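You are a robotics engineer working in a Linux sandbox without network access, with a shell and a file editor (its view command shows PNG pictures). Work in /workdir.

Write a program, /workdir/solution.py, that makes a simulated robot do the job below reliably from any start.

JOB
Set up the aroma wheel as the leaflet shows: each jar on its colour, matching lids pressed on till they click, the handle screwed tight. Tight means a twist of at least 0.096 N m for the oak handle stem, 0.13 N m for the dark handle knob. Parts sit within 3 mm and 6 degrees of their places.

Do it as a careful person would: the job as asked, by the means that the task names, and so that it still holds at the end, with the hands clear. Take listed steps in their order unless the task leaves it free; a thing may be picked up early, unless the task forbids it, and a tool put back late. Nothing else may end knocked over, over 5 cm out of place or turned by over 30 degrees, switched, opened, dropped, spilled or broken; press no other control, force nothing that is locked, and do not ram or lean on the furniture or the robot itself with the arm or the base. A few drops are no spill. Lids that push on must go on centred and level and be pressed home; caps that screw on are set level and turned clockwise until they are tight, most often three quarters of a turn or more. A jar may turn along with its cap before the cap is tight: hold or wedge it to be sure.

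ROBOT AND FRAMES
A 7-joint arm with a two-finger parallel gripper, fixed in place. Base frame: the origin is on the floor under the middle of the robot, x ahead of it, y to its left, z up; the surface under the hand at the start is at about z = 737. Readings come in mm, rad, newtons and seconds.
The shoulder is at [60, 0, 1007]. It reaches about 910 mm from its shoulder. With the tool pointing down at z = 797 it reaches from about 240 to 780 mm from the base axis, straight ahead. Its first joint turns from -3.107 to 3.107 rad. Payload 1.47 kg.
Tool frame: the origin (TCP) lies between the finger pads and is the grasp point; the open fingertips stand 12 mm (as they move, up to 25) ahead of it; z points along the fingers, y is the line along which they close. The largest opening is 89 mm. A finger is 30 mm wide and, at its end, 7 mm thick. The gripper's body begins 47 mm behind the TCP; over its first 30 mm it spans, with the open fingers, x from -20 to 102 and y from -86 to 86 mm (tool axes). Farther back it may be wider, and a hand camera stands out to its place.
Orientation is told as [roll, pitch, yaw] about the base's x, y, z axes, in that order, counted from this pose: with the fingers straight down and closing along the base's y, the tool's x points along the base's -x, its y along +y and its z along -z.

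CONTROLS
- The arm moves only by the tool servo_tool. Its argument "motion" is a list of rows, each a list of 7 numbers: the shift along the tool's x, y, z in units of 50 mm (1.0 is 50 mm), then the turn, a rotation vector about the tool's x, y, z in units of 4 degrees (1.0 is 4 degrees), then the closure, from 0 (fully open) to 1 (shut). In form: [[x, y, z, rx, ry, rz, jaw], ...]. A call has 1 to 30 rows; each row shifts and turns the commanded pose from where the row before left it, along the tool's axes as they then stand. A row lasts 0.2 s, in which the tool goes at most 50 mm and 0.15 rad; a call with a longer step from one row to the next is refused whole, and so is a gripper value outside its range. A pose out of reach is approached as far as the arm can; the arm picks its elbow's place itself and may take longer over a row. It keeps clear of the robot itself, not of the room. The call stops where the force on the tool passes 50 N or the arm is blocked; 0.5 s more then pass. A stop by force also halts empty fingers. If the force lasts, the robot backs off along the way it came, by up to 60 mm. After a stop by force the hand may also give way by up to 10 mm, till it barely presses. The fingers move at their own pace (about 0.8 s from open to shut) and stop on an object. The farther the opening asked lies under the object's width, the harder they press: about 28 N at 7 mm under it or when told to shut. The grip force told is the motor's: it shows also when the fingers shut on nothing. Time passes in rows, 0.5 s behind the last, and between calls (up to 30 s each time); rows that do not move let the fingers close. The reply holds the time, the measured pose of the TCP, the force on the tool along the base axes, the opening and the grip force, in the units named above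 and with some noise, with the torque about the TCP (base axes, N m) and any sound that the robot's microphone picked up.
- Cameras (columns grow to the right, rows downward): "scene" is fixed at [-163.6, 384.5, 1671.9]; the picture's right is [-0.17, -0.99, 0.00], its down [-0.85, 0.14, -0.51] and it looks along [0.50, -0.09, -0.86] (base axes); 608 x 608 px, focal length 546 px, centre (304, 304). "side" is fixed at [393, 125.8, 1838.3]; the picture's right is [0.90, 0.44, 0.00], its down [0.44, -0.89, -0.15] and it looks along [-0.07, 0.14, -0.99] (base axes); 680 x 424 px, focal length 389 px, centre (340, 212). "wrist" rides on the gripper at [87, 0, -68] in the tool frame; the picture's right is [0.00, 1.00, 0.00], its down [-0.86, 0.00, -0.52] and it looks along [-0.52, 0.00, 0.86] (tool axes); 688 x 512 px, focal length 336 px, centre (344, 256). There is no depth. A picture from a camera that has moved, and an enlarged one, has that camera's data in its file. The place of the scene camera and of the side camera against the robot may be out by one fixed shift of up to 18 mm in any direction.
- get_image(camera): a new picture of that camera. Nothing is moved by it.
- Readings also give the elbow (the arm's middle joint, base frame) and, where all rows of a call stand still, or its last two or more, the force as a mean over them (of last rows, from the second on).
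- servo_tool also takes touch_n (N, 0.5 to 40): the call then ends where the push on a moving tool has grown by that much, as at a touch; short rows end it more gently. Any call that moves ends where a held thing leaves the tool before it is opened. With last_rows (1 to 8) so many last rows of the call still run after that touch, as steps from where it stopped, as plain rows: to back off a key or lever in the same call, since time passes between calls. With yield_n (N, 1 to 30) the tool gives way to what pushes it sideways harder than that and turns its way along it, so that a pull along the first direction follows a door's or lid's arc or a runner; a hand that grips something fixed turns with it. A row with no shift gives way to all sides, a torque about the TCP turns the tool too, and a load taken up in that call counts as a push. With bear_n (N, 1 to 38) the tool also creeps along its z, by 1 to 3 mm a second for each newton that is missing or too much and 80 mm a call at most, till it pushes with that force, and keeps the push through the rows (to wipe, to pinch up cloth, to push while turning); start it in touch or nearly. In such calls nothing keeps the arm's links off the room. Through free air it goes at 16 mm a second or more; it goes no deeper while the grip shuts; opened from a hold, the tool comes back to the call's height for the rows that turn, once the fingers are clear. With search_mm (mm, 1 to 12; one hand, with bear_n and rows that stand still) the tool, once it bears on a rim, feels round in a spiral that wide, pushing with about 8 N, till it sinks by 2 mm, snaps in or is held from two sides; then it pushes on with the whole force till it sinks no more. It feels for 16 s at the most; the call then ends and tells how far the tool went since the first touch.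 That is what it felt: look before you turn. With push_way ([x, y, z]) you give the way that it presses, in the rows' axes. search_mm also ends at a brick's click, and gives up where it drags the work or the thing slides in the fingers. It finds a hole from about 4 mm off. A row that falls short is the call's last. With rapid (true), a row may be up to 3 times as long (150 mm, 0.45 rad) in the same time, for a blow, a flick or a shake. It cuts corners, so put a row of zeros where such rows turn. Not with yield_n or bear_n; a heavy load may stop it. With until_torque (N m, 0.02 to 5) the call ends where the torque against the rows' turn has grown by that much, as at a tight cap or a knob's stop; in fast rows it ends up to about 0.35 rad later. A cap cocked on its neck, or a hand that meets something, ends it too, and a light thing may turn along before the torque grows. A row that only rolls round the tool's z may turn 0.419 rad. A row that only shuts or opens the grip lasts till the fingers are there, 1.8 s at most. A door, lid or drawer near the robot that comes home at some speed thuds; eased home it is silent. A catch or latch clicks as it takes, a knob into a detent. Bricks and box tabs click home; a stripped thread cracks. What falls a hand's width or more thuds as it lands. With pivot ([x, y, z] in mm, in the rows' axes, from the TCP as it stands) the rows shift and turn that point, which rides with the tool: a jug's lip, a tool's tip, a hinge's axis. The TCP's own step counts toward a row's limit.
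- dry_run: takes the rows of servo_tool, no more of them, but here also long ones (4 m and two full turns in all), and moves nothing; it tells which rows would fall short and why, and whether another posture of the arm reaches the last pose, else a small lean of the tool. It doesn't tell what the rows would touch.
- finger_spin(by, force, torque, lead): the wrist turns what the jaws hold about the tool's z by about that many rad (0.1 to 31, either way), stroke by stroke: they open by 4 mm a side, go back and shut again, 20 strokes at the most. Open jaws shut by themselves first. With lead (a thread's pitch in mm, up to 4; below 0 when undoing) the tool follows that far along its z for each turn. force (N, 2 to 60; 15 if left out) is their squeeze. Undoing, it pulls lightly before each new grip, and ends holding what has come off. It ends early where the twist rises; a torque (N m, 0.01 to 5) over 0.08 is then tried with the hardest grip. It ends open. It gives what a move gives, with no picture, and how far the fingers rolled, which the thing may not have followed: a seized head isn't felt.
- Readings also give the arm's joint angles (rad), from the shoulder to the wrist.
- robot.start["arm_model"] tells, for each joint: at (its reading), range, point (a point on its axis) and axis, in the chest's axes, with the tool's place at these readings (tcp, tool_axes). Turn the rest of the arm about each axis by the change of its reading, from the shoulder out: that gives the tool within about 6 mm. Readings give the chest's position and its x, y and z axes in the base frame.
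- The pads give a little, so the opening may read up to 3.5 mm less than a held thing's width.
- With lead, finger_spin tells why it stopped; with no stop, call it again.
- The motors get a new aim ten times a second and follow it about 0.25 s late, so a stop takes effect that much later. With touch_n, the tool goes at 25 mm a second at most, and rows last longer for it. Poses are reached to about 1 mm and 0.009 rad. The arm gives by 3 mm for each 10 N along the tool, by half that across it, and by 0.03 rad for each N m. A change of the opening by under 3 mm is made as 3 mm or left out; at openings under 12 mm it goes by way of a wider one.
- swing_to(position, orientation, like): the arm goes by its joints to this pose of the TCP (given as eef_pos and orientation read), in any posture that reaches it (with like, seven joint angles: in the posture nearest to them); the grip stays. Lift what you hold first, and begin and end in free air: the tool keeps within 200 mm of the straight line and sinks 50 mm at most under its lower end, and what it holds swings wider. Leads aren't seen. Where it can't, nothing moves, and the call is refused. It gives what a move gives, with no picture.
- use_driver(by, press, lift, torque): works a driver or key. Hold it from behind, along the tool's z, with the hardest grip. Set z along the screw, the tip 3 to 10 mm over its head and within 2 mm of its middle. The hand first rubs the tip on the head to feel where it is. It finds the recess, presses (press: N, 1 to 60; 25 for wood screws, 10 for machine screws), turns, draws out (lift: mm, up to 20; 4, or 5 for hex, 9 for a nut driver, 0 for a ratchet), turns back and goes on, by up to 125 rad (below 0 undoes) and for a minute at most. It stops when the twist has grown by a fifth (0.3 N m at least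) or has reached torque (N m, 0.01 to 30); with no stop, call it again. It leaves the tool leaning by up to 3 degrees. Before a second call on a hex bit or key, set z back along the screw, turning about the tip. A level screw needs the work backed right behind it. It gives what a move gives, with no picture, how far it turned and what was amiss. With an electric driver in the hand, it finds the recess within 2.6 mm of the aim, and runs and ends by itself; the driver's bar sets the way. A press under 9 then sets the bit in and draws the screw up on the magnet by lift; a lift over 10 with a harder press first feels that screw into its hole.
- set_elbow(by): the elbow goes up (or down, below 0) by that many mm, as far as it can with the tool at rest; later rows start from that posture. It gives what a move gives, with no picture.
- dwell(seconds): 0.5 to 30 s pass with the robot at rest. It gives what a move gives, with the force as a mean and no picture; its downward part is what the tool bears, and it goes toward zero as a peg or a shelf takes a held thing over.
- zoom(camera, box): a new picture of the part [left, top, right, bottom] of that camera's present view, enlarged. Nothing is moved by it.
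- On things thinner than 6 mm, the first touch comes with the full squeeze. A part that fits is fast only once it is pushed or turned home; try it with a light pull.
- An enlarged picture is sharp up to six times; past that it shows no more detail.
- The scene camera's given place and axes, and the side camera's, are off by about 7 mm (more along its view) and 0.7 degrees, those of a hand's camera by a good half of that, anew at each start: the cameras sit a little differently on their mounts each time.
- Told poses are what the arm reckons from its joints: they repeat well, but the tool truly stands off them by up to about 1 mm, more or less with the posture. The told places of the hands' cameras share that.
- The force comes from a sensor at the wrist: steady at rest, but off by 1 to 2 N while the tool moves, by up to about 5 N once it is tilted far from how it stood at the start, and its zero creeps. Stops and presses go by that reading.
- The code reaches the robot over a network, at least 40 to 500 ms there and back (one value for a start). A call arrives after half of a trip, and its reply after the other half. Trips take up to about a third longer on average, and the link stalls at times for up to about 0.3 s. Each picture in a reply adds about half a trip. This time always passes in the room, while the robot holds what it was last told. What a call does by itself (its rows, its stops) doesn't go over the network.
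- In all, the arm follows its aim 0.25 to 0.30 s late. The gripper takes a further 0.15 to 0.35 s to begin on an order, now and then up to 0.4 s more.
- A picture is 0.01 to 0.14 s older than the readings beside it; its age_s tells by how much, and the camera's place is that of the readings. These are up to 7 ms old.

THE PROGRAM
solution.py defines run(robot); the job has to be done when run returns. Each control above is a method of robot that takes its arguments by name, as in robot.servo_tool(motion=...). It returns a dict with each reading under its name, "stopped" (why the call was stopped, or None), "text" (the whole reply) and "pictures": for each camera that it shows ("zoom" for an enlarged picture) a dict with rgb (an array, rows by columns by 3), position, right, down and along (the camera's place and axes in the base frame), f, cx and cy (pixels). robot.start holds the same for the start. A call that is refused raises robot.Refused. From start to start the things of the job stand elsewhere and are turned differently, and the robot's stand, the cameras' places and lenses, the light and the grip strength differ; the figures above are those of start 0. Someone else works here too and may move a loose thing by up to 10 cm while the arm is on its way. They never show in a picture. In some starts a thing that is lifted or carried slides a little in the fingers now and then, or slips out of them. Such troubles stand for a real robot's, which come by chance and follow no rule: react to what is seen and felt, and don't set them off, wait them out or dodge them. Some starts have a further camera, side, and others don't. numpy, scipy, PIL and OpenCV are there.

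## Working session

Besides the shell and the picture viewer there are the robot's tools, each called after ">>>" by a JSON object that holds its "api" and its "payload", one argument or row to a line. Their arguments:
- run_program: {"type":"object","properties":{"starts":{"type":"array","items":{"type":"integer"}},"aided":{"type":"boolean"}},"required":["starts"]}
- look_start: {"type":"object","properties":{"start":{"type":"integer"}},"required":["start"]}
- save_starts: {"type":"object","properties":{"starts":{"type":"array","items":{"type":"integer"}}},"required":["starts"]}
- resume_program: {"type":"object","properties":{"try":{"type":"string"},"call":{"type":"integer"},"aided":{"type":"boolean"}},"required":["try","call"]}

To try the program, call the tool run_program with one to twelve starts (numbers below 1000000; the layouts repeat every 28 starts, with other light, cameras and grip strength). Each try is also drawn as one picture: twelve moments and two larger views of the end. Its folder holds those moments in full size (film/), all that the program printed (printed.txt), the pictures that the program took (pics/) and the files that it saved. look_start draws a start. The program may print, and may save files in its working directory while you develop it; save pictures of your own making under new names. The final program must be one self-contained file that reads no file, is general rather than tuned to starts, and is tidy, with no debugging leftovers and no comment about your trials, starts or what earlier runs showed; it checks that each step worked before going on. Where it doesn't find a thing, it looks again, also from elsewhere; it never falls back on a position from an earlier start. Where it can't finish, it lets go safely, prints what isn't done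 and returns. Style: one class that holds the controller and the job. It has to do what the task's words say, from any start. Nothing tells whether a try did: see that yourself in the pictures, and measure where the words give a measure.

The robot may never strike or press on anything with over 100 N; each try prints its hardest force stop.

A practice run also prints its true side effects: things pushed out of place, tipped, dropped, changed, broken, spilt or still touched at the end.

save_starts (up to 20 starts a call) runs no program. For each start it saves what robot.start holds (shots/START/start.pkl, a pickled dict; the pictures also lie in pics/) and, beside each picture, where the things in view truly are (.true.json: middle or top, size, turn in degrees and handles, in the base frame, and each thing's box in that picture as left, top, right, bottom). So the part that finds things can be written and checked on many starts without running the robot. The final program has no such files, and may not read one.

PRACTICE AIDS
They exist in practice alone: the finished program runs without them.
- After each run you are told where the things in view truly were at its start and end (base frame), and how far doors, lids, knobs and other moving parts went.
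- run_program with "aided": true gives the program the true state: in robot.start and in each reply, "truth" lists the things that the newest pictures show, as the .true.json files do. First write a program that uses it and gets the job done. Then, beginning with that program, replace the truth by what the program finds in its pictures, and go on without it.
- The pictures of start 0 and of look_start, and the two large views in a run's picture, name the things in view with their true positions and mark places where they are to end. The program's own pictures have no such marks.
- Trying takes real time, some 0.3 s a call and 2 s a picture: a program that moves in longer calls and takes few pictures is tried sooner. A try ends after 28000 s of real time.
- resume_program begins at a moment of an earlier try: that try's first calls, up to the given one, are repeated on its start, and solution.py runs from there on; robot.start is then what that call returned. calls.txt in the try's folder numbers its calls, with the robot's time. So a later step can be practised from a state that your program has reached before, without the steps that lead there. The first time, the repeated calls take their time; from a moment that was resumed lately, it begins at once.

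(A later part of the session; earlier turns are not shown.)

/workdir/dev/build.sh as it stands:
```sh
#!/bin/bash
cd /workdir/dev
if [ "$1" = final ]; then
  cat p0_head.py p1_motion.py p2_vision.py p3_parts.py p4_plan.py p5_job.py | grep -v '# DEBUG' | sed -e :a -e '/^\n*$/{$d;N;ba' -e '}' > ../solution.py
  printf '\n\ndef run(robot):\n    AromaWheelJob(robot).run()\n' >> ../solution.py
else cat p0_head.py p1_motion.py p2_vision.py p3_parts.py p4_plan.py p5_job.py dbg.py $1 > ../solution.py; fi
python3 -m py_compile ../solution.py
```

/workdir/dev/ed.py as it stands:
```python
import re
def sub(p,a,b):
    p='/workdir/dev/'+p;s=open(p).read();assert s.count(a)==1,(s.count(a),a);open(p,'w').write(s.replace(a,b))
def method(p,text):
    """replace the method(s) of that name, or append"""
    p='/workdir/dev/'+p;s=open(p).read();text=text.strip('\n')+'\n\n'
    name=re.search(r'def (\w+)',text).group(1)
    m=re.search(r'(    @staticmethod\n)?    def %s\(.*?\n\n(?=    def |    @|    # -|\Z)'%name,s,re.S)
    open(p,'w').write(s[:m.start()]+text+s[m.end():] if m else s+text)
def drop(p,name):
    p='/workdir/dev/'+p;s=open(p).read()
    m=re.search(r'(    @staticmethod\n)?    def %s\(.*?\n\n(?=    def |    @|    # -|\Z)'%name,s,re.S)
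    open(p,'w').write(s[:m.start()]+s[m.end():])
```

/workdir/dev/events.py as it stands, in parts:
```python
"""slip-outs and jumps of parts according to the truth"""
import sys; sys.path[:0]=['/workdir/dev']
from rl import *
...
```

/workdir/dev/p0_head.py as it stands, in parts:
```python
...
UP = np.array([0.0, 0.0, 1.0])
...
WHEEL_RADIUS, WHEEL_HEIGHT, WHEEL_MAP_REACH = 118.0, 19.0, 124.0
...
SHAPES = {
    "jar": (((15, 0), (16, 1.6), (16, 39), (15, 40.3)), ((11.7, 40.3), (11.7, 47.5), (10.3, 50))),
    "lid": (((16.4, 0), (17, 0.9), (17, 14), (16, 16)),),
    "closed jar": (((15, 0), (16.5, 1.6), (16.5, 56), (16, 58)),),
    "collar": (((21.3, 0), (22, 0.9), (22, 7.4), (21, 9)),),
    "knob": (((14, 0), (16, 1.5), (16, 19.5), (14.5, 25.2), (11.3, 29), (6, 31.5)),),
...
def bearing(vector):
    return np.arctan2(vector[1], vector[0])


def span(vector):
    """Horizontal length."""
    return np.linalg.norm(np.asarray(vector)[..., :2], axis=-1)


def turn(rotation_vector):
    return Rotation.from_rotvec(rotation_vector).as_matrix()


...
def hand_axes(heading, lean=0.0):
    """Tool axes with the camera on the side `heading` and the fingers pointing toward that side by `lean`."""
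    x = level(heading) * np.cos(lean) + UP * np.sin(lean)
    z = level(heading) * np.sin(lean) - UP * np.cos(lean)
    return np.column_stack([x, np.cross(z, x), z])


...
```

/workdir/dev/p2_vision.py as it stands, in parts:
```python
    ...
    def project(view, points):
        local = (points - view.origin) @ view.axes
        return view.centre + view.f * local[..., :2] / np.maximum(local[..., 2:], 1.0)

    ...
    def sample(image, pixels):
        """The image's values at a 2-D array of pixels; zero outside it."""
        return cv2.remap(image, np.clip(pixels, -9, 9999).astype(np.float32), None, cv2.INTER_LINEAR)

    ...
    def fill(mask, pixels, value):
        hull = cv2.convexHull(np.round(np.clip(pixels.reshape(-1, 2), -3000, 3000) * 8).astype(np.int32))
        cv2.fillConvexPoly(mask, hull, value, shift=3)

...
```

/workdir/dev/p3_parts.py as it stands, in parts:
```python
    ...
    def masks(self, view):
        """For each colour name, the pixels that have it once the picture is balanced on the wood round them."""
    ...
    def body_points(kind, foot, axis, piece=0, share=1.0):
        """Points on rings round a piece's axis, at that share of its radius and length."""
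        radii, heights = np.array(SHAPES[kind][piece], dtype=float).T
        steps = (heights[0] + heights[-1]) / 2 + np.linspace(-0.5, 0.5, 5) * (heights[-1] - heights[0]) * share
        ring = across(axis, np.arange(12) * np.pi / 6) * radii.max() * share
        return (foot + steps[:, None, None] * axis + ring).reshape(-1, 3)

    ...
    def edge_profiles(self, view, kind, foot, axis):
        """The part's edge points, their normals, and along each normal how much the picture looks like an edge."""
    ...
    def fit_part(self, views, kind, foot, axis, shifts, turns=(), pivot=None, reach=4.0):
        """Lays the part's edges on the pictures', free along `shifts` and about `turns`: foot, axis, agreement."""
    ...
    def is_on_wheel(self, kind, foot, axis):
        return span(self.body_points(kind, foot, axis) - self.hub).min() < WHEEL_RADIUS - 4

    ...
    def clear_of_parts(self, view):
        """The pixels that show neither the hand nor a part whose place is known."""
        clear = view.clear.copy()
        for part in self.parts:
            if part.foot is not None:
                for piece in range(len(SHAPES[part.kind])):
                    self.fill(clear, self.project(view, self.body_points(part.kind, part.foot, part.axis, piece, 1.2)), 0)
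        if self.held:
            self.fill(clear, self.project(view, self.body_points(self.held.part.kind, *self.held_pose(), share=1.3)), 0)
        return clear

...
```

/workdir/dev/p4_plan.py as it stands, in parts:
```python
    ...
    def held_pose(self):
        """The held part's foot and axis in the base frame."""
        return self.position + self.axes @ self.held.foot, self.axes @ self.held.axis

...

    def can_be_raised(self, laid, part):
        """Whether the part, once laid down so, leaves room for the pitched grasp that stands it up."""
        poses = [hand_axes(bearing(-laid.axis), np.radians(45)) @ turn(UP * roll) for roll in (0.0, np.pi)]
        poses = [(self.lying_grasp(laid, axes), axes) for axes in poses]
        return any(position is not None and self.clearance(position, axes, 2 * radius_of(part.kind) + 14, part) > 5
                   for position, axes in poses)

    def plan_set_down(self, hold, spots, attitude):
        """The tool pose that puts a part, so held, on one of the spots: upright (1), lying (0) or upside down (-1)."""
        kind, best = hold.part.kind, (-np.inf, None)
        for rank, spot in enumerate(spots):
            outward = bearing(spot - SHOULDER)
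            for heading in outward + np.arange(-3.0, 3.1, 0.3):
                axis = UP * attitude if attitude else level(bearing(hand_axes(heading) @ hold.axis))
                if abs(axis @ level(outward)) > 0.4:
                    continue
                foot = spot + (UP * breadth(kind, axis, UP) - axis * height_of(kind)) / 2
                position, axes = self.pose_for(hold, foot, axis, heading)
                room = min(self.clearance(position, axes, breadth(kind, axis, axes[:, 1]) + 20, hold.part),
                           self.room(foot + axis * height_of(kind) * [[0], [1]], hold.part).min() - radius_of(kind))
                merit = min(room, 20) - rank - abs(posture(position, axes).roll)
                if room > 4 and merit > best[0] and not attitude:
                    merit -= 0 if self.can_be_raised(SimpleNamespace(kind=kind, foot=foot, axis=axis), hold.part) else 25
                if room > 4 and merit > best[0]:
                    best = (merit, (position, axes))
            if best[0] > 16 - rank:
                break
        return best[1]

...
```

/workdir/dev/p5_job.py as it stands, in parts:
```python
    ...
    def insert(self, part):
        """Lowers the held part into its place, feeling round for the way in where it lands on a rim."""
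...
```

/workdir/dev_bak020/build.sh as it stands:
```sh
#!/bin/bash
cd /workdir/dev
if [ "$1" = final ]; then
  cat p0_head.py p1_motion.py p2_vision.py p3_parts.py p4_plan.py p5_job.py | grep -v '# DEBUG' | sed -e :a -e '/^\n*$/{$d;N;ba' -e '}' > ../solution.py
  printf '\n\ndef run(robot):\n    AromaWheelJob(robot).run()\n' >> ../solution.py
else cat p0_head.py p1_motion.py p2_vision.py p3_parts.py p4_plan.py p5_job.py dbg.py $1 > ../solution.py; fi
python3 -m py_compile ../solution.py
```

```bash
cd /workdir && for f in dev/p[0-5]*.py; do grep -v '# DEBUG' $f | awk -v f=$f 'length>120{print f": "length": "$0}'; done; cat dev/p2_vision.py
```

```text
dev/p3_parts.py: 121:             shown = np.max([self.sample(self.masks(view)[colour], self.project(view, points)) for view in views], axis=0)
dev/p3_parts.py: 121:             points, normals, sharp = map(np.vstack, zip(*(self.edge_profiles(view, kind, foot, axis) for view in views)))
dev/p3_parts.py: 121:         return [(score, *pose) for score, *pose in candidates if score > 0.45 and not self.is_on_wheel(part.kind, *pose)]
dev/p3_parts.py: 123:                     if (agreement > (0.45 if axis @ part.axis > 0.9 else 0.53) and score + agreement > max(best[0], needed)
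dev/p3_parts.py: 122:                     self.fill(clear, self.project(view, self.body_points(part.kind, part.foot, part.axis, piece, 1.2)), 0)
dev/p3_parts.py: 122:         """A view of the wheel in which the colour counts in full only where neither the wheel nor a known part has it."""
dev/p4_plan.py: 123:         best = max((self.fit_part(close, kind, foot - UP * slide, axis, [UP, hinge * 0.4]) for slide in slides), key=merit)
dev/p4_plan.py: 122:             swung = [self.fit_part(close, kind, pads + spin @ (centred - pads) - UP * slide, spin @ axis, UP, hinge, pads)
dev/p4_plan.py: 121:         """The tool position that takes a lying part, by its wall or its ends, with the tips clear of what it lies on."""
dev/p4_plan.py: 121:                     merit -= 0 if self.can_be_raised(SimpleNamespace(kind=kind, foot=foot, axis=axis), hold.part) else 25
    # ------------------------------------------------------------------ pictures

    def mount(self, view, error):
        """Sets the view's place and axes from the told ones and the camera's error on its mount."""
        view.origin = view.told_origin + view.told_axes @ error[:3]
        view.axes = view.told_axes @ turn(error[3:])
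        return view

    def make_view(self, picture, on_hand):
        left, _, right = np.linalg.svd(np.column_stack([picture["right"], picture["down"], picture["along"]]))
        rgb = cv2.GaussianBlur(np.asarray(picture["rgb"], dtype=np.float32), (0, 0), 0.7)
        view = SimpleNamespace(rgb=rgb, f=picture["f"], centre=np.array([picture["cx"], picture["cy"]]) - 0.5,
                               told_origin=np.array(picture["position"], dtype=float), told_axes=left @ right,
                               clear=np.ones(rgb.shape[:2], np.uint8), masks=None)
        self.mount(view, self.camera_error if on_hand else np.zeros(6))
        if on_hand:
            for box in hand_boxes(self.opening)[:9]:
                corners = np.stack(np.meshgrid(*(box + [[-1], [1]]).T), axis=-1).reshape(-1, 3)
                self.fill(view.clear, self.project(view, self.position + corners @ self.axes.T), 0)
        return view

    def shoot(self, camera="wrist"):
        return self.make_view(self.robot.get_image(camera=camera)["pictures"][camera], camera == "wrist")

    def magnify(self, view, points):
        """An enlarged picture of the points from where the hand's view was just taken."""
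        size = np.array(view.rgb.shape[1::-1])
        pixels = np.clip(self.project(view, points), 0, size)
        box = np.clip([pixels.min(axis=0) - 45, pixels.max(axis=0) + 25], 0, size).astype(int)
        return self.make_view(self.robot.zoom(camera="wrist", box=box.ravel().tolist())["pictures"]["zoom"], True)

    @staticmethod
    def project(view, points):
        local = (points - view.origin) @ view.axes
        return view.centre + view.f * local[..., :2] / np.maximum(local[..., 2:], 1.0)

    @staticmethod
    def cast(view, pixels, height):
        """Where the pixels' rays meet the level plane at that height."""
        flat = (np.asarray(pixels) - view.centre) / view.f
        rays = np.concatenate([flat, np.ones_like(flat[..., :1])], axis=-1) @ view.axes.T
        return view.origin + rays * (height - view.origin[2]) / np.minimum(rays[..., 2:], -1e-3)

    @staticmethod
    def sample(image, pixels):
        """The image's values at a 2-D array of pixels; zero outside it."""
        return cv2.remap(image, np.clip(pixels, -9, 9999).astype(np.float32), None, cv2.INTER_LINEAR)

    @staticmethod
    def fill(mask, pixels, value):
        hull = cv2.convexHull(np.round(np.clip(pixels.reshape(-1, 2), -3000, 3000) * 8).astype(np.int32))
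        cv2.fillConvexPoly(mask, hull, value, shift=3)

    @staticmethod
    def chroma(rgb):
        """Two opponent colours (red-green, yellow-blue) that do not depend on brightness."""
        red, green, blue = np.moveaxis(np.asarray(rgb, dtype=np.float32), -1, 0)
        total = red + green + blue + 12
        return np.stack([(red - green) / total, (red + green - 2 * blue) / total / np.float32(3 ** 0.5)], axis=-1)

    @staticmethod
    def grid(centre, reach, cell):
        """A level square of points round the centre."""
        steps = np.arange(-reach, reach + cell / 2, cell)
        x, y = np.meshgrid(steps, steps)
        return centre + np.stack([x, y, np.zeros_like(x)], axis=-1)

    def view_pose(self, target, heading, lean, distance):
        axes = hand_axes(heading, lean)
        return target - axes @ (CAMERA_PLACE + CAMERA_AXIS * distance), axes

    # ------------------------------------------------------------------ the wheel

    def spot_wheel(self, views, centre, reach, cell):
        """Matches the wheel's colours against the views seen from above: (score, middle, yaw)."""
        points = self.grid(np.r_[centre[:2], self.table + WHEEL_HEIGHT], reach, cell)
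        maps = []
        for view in views:
            pixels = self.project(view, points)
            maps.append(self.sample(self.chroma(view.rgb) * view.clear[..., None], pixels))
        patch = self.grid(np.zeros(3), cell * (PRINT_OUTER // cell), cell)
        printed = (span(patch) > PRINT_INNER) & (span(patch) < PRINT_OUTER)
        colours = self.chroma([PAINT[name] for name in SECTORS])
        colours -= colours.mean(axis=0)
        best = (-1.0, None, None)
        for yaw in np.radians(np.arange(0, 360, 5)):
            sector = ((np.arctan2(patch[..., 1], patch[..., 0]) - yaw) // (np.pi / 4)).astype(int) % 8
            template = (colours[sector] * printed[..., None]).astype(np.float32)
            score = cv2.matchTemplate(sum(maps), template, cv2.TM_CCORR) / (template ** 2).sum()
            row, column = np.add(np.unravel_index(score.argmax(), score.shape), len(patch) // 2)
            if score.max() > best[0]:
                best = (score.max(), points[row, column], yaw)
        return best

    @staticmethod
    def wheel_print(pose):
        """Points on the borders of the coloured sectors, with directions from the black into the colour."""
        borders = pose[3] + np.radians(np.arange(0, 360, 45))
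        inner = level((borders[:, None] + np.radians(np.arange(4.5, 41, 6))).ravel())
        outer = level((borders[:, None] + np.radians(np.arange(2.5, 43, 2.5))).ravel())
        points, normals = [inner * PRINT_INNER, outer * PRINT_OUTER], [inner, -outer]
        for radius in np.arange(40, 113, 6):
            for side in (1, -1):
                normals.append(level(borders + side * np.pi / 2))
                points.append(level(borders) * radius + normals[-1] * (0.4 + 0.008 * radius))
        return np.vstack(points) + pose[:3], np.vstack(normals)

    def image_normals(self, view, points, tangents, outward):
        pixels = self.project(view, points)
        normals = unit((self.project(view, points + tangents * 0.1) - pixels)[:, ::-1] * [1, -1])
        sense = np.sign(((self.project(view, points + outward * 0.1) - pixels) * normals).sum(axis=1))
        return pixels, normals * sense[:, None]

    @staticmethod
    def peaks(strength, offsets):
        """For each row of strengths: the offset of its peak, its height, and whether it is a true peak."""
        index = strength[:, 1:-1].argmax(axis=1) + 1
        before, peak, after = (strength[np.arange(len(index)), index + shift] for shift in (-1, 0, 1))
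        between = 0.5 * (before - after) / np.minimum(before - 2 * peak + after, -1e-6)
        return offsets[index] + between * (offsets[1] - offsets[0]), peak, (peak >= before) & (peak >= after)

    def wheel_edges(self, view, pose, reach):
        """Looks for the printed edges within `reach` pixels of where they should be."""
        points, outward = self.wheel_print(pose)
        pixels, normals = self.image_normals(view, points, np.cross(outward, UP), outward)
        offsets = np.arange(-reach, reach + 0.01, 0.25)
        probes = pixels[:, None] + normals[:, None] * offsets[:, None]
        value = self.sample(view.rgb, probes).max(axis=2)
        shift, height, found = self.peaks(value[:, 4:] - value[:, :-4], offsets[2:-2])
        found &= (height > 3) & self.sample(view.clear, probes).all(axis=1)
        return (pixels + normals * shift[:, None])[found], normals[found], found

    def wheel_misfit(self, view, pose, edges):
        pixels, normals, found = edges
        return ((self.project(view, self.wheel_print(pose)[0][found]) - pixels) * normals).sum(axis=1)

    def fit_wheel(self, view, pose, reaches, height_known=True):
        """Fits the wheel's (x, y, z, yaw) to one view. Gives the pose and how many edge points agree with it."""
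        guess, freedom = pose, np.array([50, 50, 0.01 if height_known else 50, 1])
        for reach in reaches:
            edges = self.wheel_edges(view, pose, reach)
            pose = least_squares(lambda x: np.r_[self.wheel_misfit(view, x, edges), (x - guess) / freedom], pose,
                                 loss="soft_l1", f_scale=reach / 10, x_scale=freedom).x
        return pose, int((np.abs(self.wheel_misfit(view, pose, edges)) < 0.7).sum())

    def find_wheel(self):
        """Finds the wheel roughly in the first pictures, else by looking round with the hand camera."""
        views = [self.make_view(picture, name == "wrist") for name, picture in self.robot.start["pictures"].items()]
        ahead = bearing(self.position - SHOULDER)
        for angle in ahead + np.array([0.0, 0.5, -0.5, 1.0, -1.0]):
            score, middle, _ = self.spot_wheel(views, SHOULDER, 900, 6.0)
            if score > 0.3:
                view = self.look_at(middle, bearing(middle - SHOULDER) + 1.5, 0.3, 330)
                score, middle, yaw = self.spot_wheel([view], middle, 300, 3.0)
                if score > 0.4:
                    self.hub, self.wheel_yaw = middle - UP * WHEEL_HEIGHT, yaw
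                    return
            views = [self.look_over(angle), self.shoot("scene")]
        raise RuntimeError("the wheel was not found")

    def calibrate(self, near_views, wide_views):
        """Fits the hand camera's error, the wheel's pose and the table's height to views from several sides."""
        views, edges = list(near_views), []
        for view in views:
            _, middle, yaw = self.spot_wheel([view], self.hub, 170, 2.0)
            pose, _ = self.fit_wheel(view, np.r_[middle, yaw], (12, 8, 5, 3), height_known=False)
            edges.append(self.wheel_edges(view, pose, 3))
        guess = state = np.r_[pose, np.zeros(6)]
        freedom = np.array([50, 50, 50, 1, 5, 5, 5, 0.02, 0.02, 0.02])

        def misfit(x):
            gaps = [self.wheel_misfit(self.mount(view, x[4:]), x[:4], seen) for view, seen in zip(views, edges)]
            return np.concatenate(gaps + [(x - guess) / freedom])

        for reach in (2.5, 6, 4, 2.5, 2.5):
            state = least_squares(misfit, state, loss="soft_l1", f_scale=0.3, x_scale=freedom).x
            if reach > 2.5:
                views = near_views + wide_views
            edges = [self.wheel_edges(self.mount(view, state[4:]), state[:4], reach) for view in views]
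        self.camera_error, self.wheel_yaw = state[4:], state[3]
        self.hub = state[:3] - UP * WHEEL_HEIGHT
        self.table = self.hub[2]
        shares = [(np.abs(self.wheel_misfit(view, state[:4], seen)) < 0.7).mean()
                  for view, seen in zip(views, edges) if seen[2].sum() > 100]
        self.say("shares", np.array(shares))  # DEBUG
        return len(shares) > len(near_views) and np.percentile(shares, 25) > 0.5

    def look_at(self, target, heading, lean, distance):
        self.straighten_arm()
        self.travel(*self.over_things(*self.off_the_walls(*self.view_pose(target, heading, lean, distance))))
        return self.shoot()

    def look_over(self, angle, radius=500.0, height=440.0):
        """A wide view down on the table; straight down, unless it is close to the robot."""
        return self.look_at(self.on_table(angle, radius), angle, min(0.5, (radius - 150) / 500), height)

    def look_beside(self, point, aside, short):
        """A view down from that far to the left of the point and that far short of it, as seen from the robot."""
        radius = span(point - SHOULDER)
        distance = np.clip(radius - short, min(radius - 60, 380), 640)
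        return self.look_over(bearing(point - SHOULDER) + aside / max(distance, 380), distance, 330)

    def on_table(self, angle, radius):
        """The point on the table at that bearing and distance from the robot."""
        return np.r_[SHOULDER[:2], self.table] + level(angle) * radius
```

```bash
cd /workdir && cat > /tmp/e.py <<'E'
import sys;sys.path.insert(0,'/workdir/dev')
from ed import *
f='p3_parts.py'
sub(f,'''            shown = np.max([self.sample(self.masks(view)[colour], self.project(view, points)) for view in views], axis=0)
            self.wheel_colours[colour] = cv2.dilate(shown * (span(cells) < WHEEL_MAP_REACH), np.ones((3, 3)))
''','''            maps = [self.sample(self.masks(view)[colour], self.project(view, points)) for view in views]
            shown = np.max(maps, axis=0) * (span(cells) < WHEEL_MAP_REACH)
            self.wheel_colours[colour] = cv2.dilate(shown, np.ones((3, 3)))
''')
sub(f,'''            points, normals, sharp = map(np.vstack, zip(*(self.edge_profiles(view, kind, foot, axis) for view in views)))
''','''            profiles = [self.edge_profiles(view, kind, foot, axis) for view in views]
            points, normals, sharp = map(np.vstack, zip(*profiles))
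''')
sub(f,'''        return [(score, *pose) for score, *pose in candidates if score > 0.45 and not self.is_on_wheel(part.kind, *pose)]
''','''        return [(score, foot, axis) for score, foot, axis in candidates
                if score > 0.45 and not self.is_on_wheel(part.kind, foot, axis)]
''')
sub(f,'''                    if (agreement > (0.45 if axis @ part.axis > 0.9 else 0.53) and score + agreement > max(best[0], needed)
''','''                    least_agreement = 0.45 if axis @ part.axis > 0.9 else 0.53
                    if (agreement > least_agreement and score + agreement > max(best[0], needed)
''')
sub(f,'''        for part in self.parts:
            if part.foot is not None:
                for piece in range(len(SHAPES[part.kind])):
                    self.fill(clear, self.project(view, self.body_points(part.kind, part.foot, part.axis, piece, 1.2)), 0)
        if self.held:
            self.fill(clear, self.project(view, self.body_points(self.held.part.kind, *self.held_pose(), share=1.3)), 0)
''','''        bodies = [self.body_points(part.kind, part.foot, part.axis, piece, 1.2)
                  for part in self.parts if part.foot is not None for piece in range(len(SHAPES[part.kind]))]
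        if self.held:
            bodies.append(self.body_points(self.held.part.kind, *self.held_pose(), share=1.3))
        for body in bodies:
            self.fill(clear, self.project(view, body), 0)
''')
sub(f,'"""A view of the wheel in which the colour counts in full only where neither the wheel nor a known part has it."""','"""The view, with the colour counting in full only where neither the wheel nor a known part has it."""')
f='p4_plan.py'
sub(f,'''        best = max((self.fit_part(close, kind, foot - UP * slide, axis, [UP, hinge * 0.4]) for slide in slides), key=merit)
''','''        slid = [self.fit_part(close, kind, foot - UP * slide, axis, [UP, hinge * 0.4]) for slide in slides]
        best = max(slid, key=merit)
''')
sub(f,'''            swung = [self.fit_part(close, kind, pads + spin @ (centred - pads) - UP * slide, spin @ axis, UP, hinge, pads)
                     for spin in turn(hinge * np.arange(-0.4, 0.5, 0.2)[:, None]) for slide in slides]
            best = max([best] + swung, key=merit)
''','''            swung = [(pads + spin @ (centred - pads) - UP * slide, spin @ axis)
                     for spin in turn(hinge * np.arange(-0.4, 0.5, 0.2)[:, None]) for slide in slides]
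            best = max([best] + [self.fit_part(close, kind, *pose, UP, hinge, pads) for pose in swung], key=merit)
''')
sub(f,'"""The tool position that takes a lying part, by its wall or its ends, with the tips clear of what it lies on."""','"""The tool position that takes a lying part by its wall or ends, with the tips clear of what it lies on."""')
sub(f,'''                if room > 4 and merit > best[0] and not attitude:
                    merit -= 0 if self.can_be_raised(SimpleNamespace(kind=kind, foot=foot, axis=axis), hold.part) else 25
''','''                if room > 4 and merit > best[0] and not attitude and not self.can_be_raised(hold.part, foot, axis):
                    merit -= 25
''')
sub(f,'''    def can_be_raised(self, laid, part):
        """Whether the part, once laid down so, leaves room for the pitched grasp that stands it up."""
        poses = [hand_axes(bearing(-laid.axis), np.radians(45)) @ turn(UP * roll) for roll in (0.0, np.pi)]
''','''    def can_be_raised(self, part, foot, axis):
        """Whether the part, once laid down so, leaves room for the pitched grasp that stands it up."""
        laid = SimpleNamespace(kind=part.kind, foot=foot, axis=axis)
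        poses = [hand_axes(bearing(-axis), np.radians(45)) @ turn(UP * roll) for roll in (0.0, np.pi)]
''')
E
python3 /tmp/e.py && dev/build.sh && for f in dev/p[0-5]*.py; do grep -v '# DEBUG' $f | awk -v f=$f 'length>120{print f": "length": "$0}'; done; cat dev/events.py
```

```text
"""slip-outs and jumps of parts according to the truth"""
import sys; sys.path[:0]=['/workdir/dev']
from rl import *
for d in sorted(glob.glob('/workdir/runs/'+sys.argv[1]+'*')):
    if not os.path.exists(d+'/log.pkl'): continue
    R=Run(d); L=[l for l in open(d+'/trace.txt') if l[0]!=' ']
    ns=sorted(R.e); out=[]
    for l in L:
        if 'left the tool' in l:
            n=int(l.split()[0]); b=max(k for k in ns if k<n); h=R.e[b]['state']['held']
            if h is None: continue
            nm=h.part.name; tn={'jar':'%s jar','lid':'%s jar lid'}.get(h.part.kind,'%s')%h.part.colour
            def tr(k): return next((x for x in R.e[k]['truth'] or [] if x['name']==tn or (h.part.kind=='collar' and 'collar' in x['name']) or (h.part.kind=='jar' and h.part.colour in x['name'] and 'lid' not in x['name'])),None)
            after=next((tr(k) for k in ns if k>n and tr(k)),None)
            out.append('  slip %d %s %s row %s from %s at %s -> %s'%(n,nm,l.split()[1].split('>')[0],l.split('stopped in row ')[-1][:2],np.round(R.e[b]['state']['position'][:2]),l.split()[4 if 'touch' not in l else 5],(after['centre'],after['tilt']) if after else None))
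    last={}
    for k in ns:
        st=R.e[k]['state']
        for x in R.e[k]['truth'] or []:
            if 'centre' not in x: continue
            c=np.array(x['centre']); near=st['held'] is not None and np.linalg.norm(c-st['position'])<60
            if x['name'] in last and not near and not last[x['name']][2] and np.linalg.norm(c-last[x['name']][0])>4:
                out.append('  jump %s %d-%d %s -> %s'%(x['name'],last[x['name']][1],k,last[x['name']][0],c))
            last[x['name']]=(c,k,near)
    print(d.split('/')[-1],len(L)); 
    for o in out: print(o)
```

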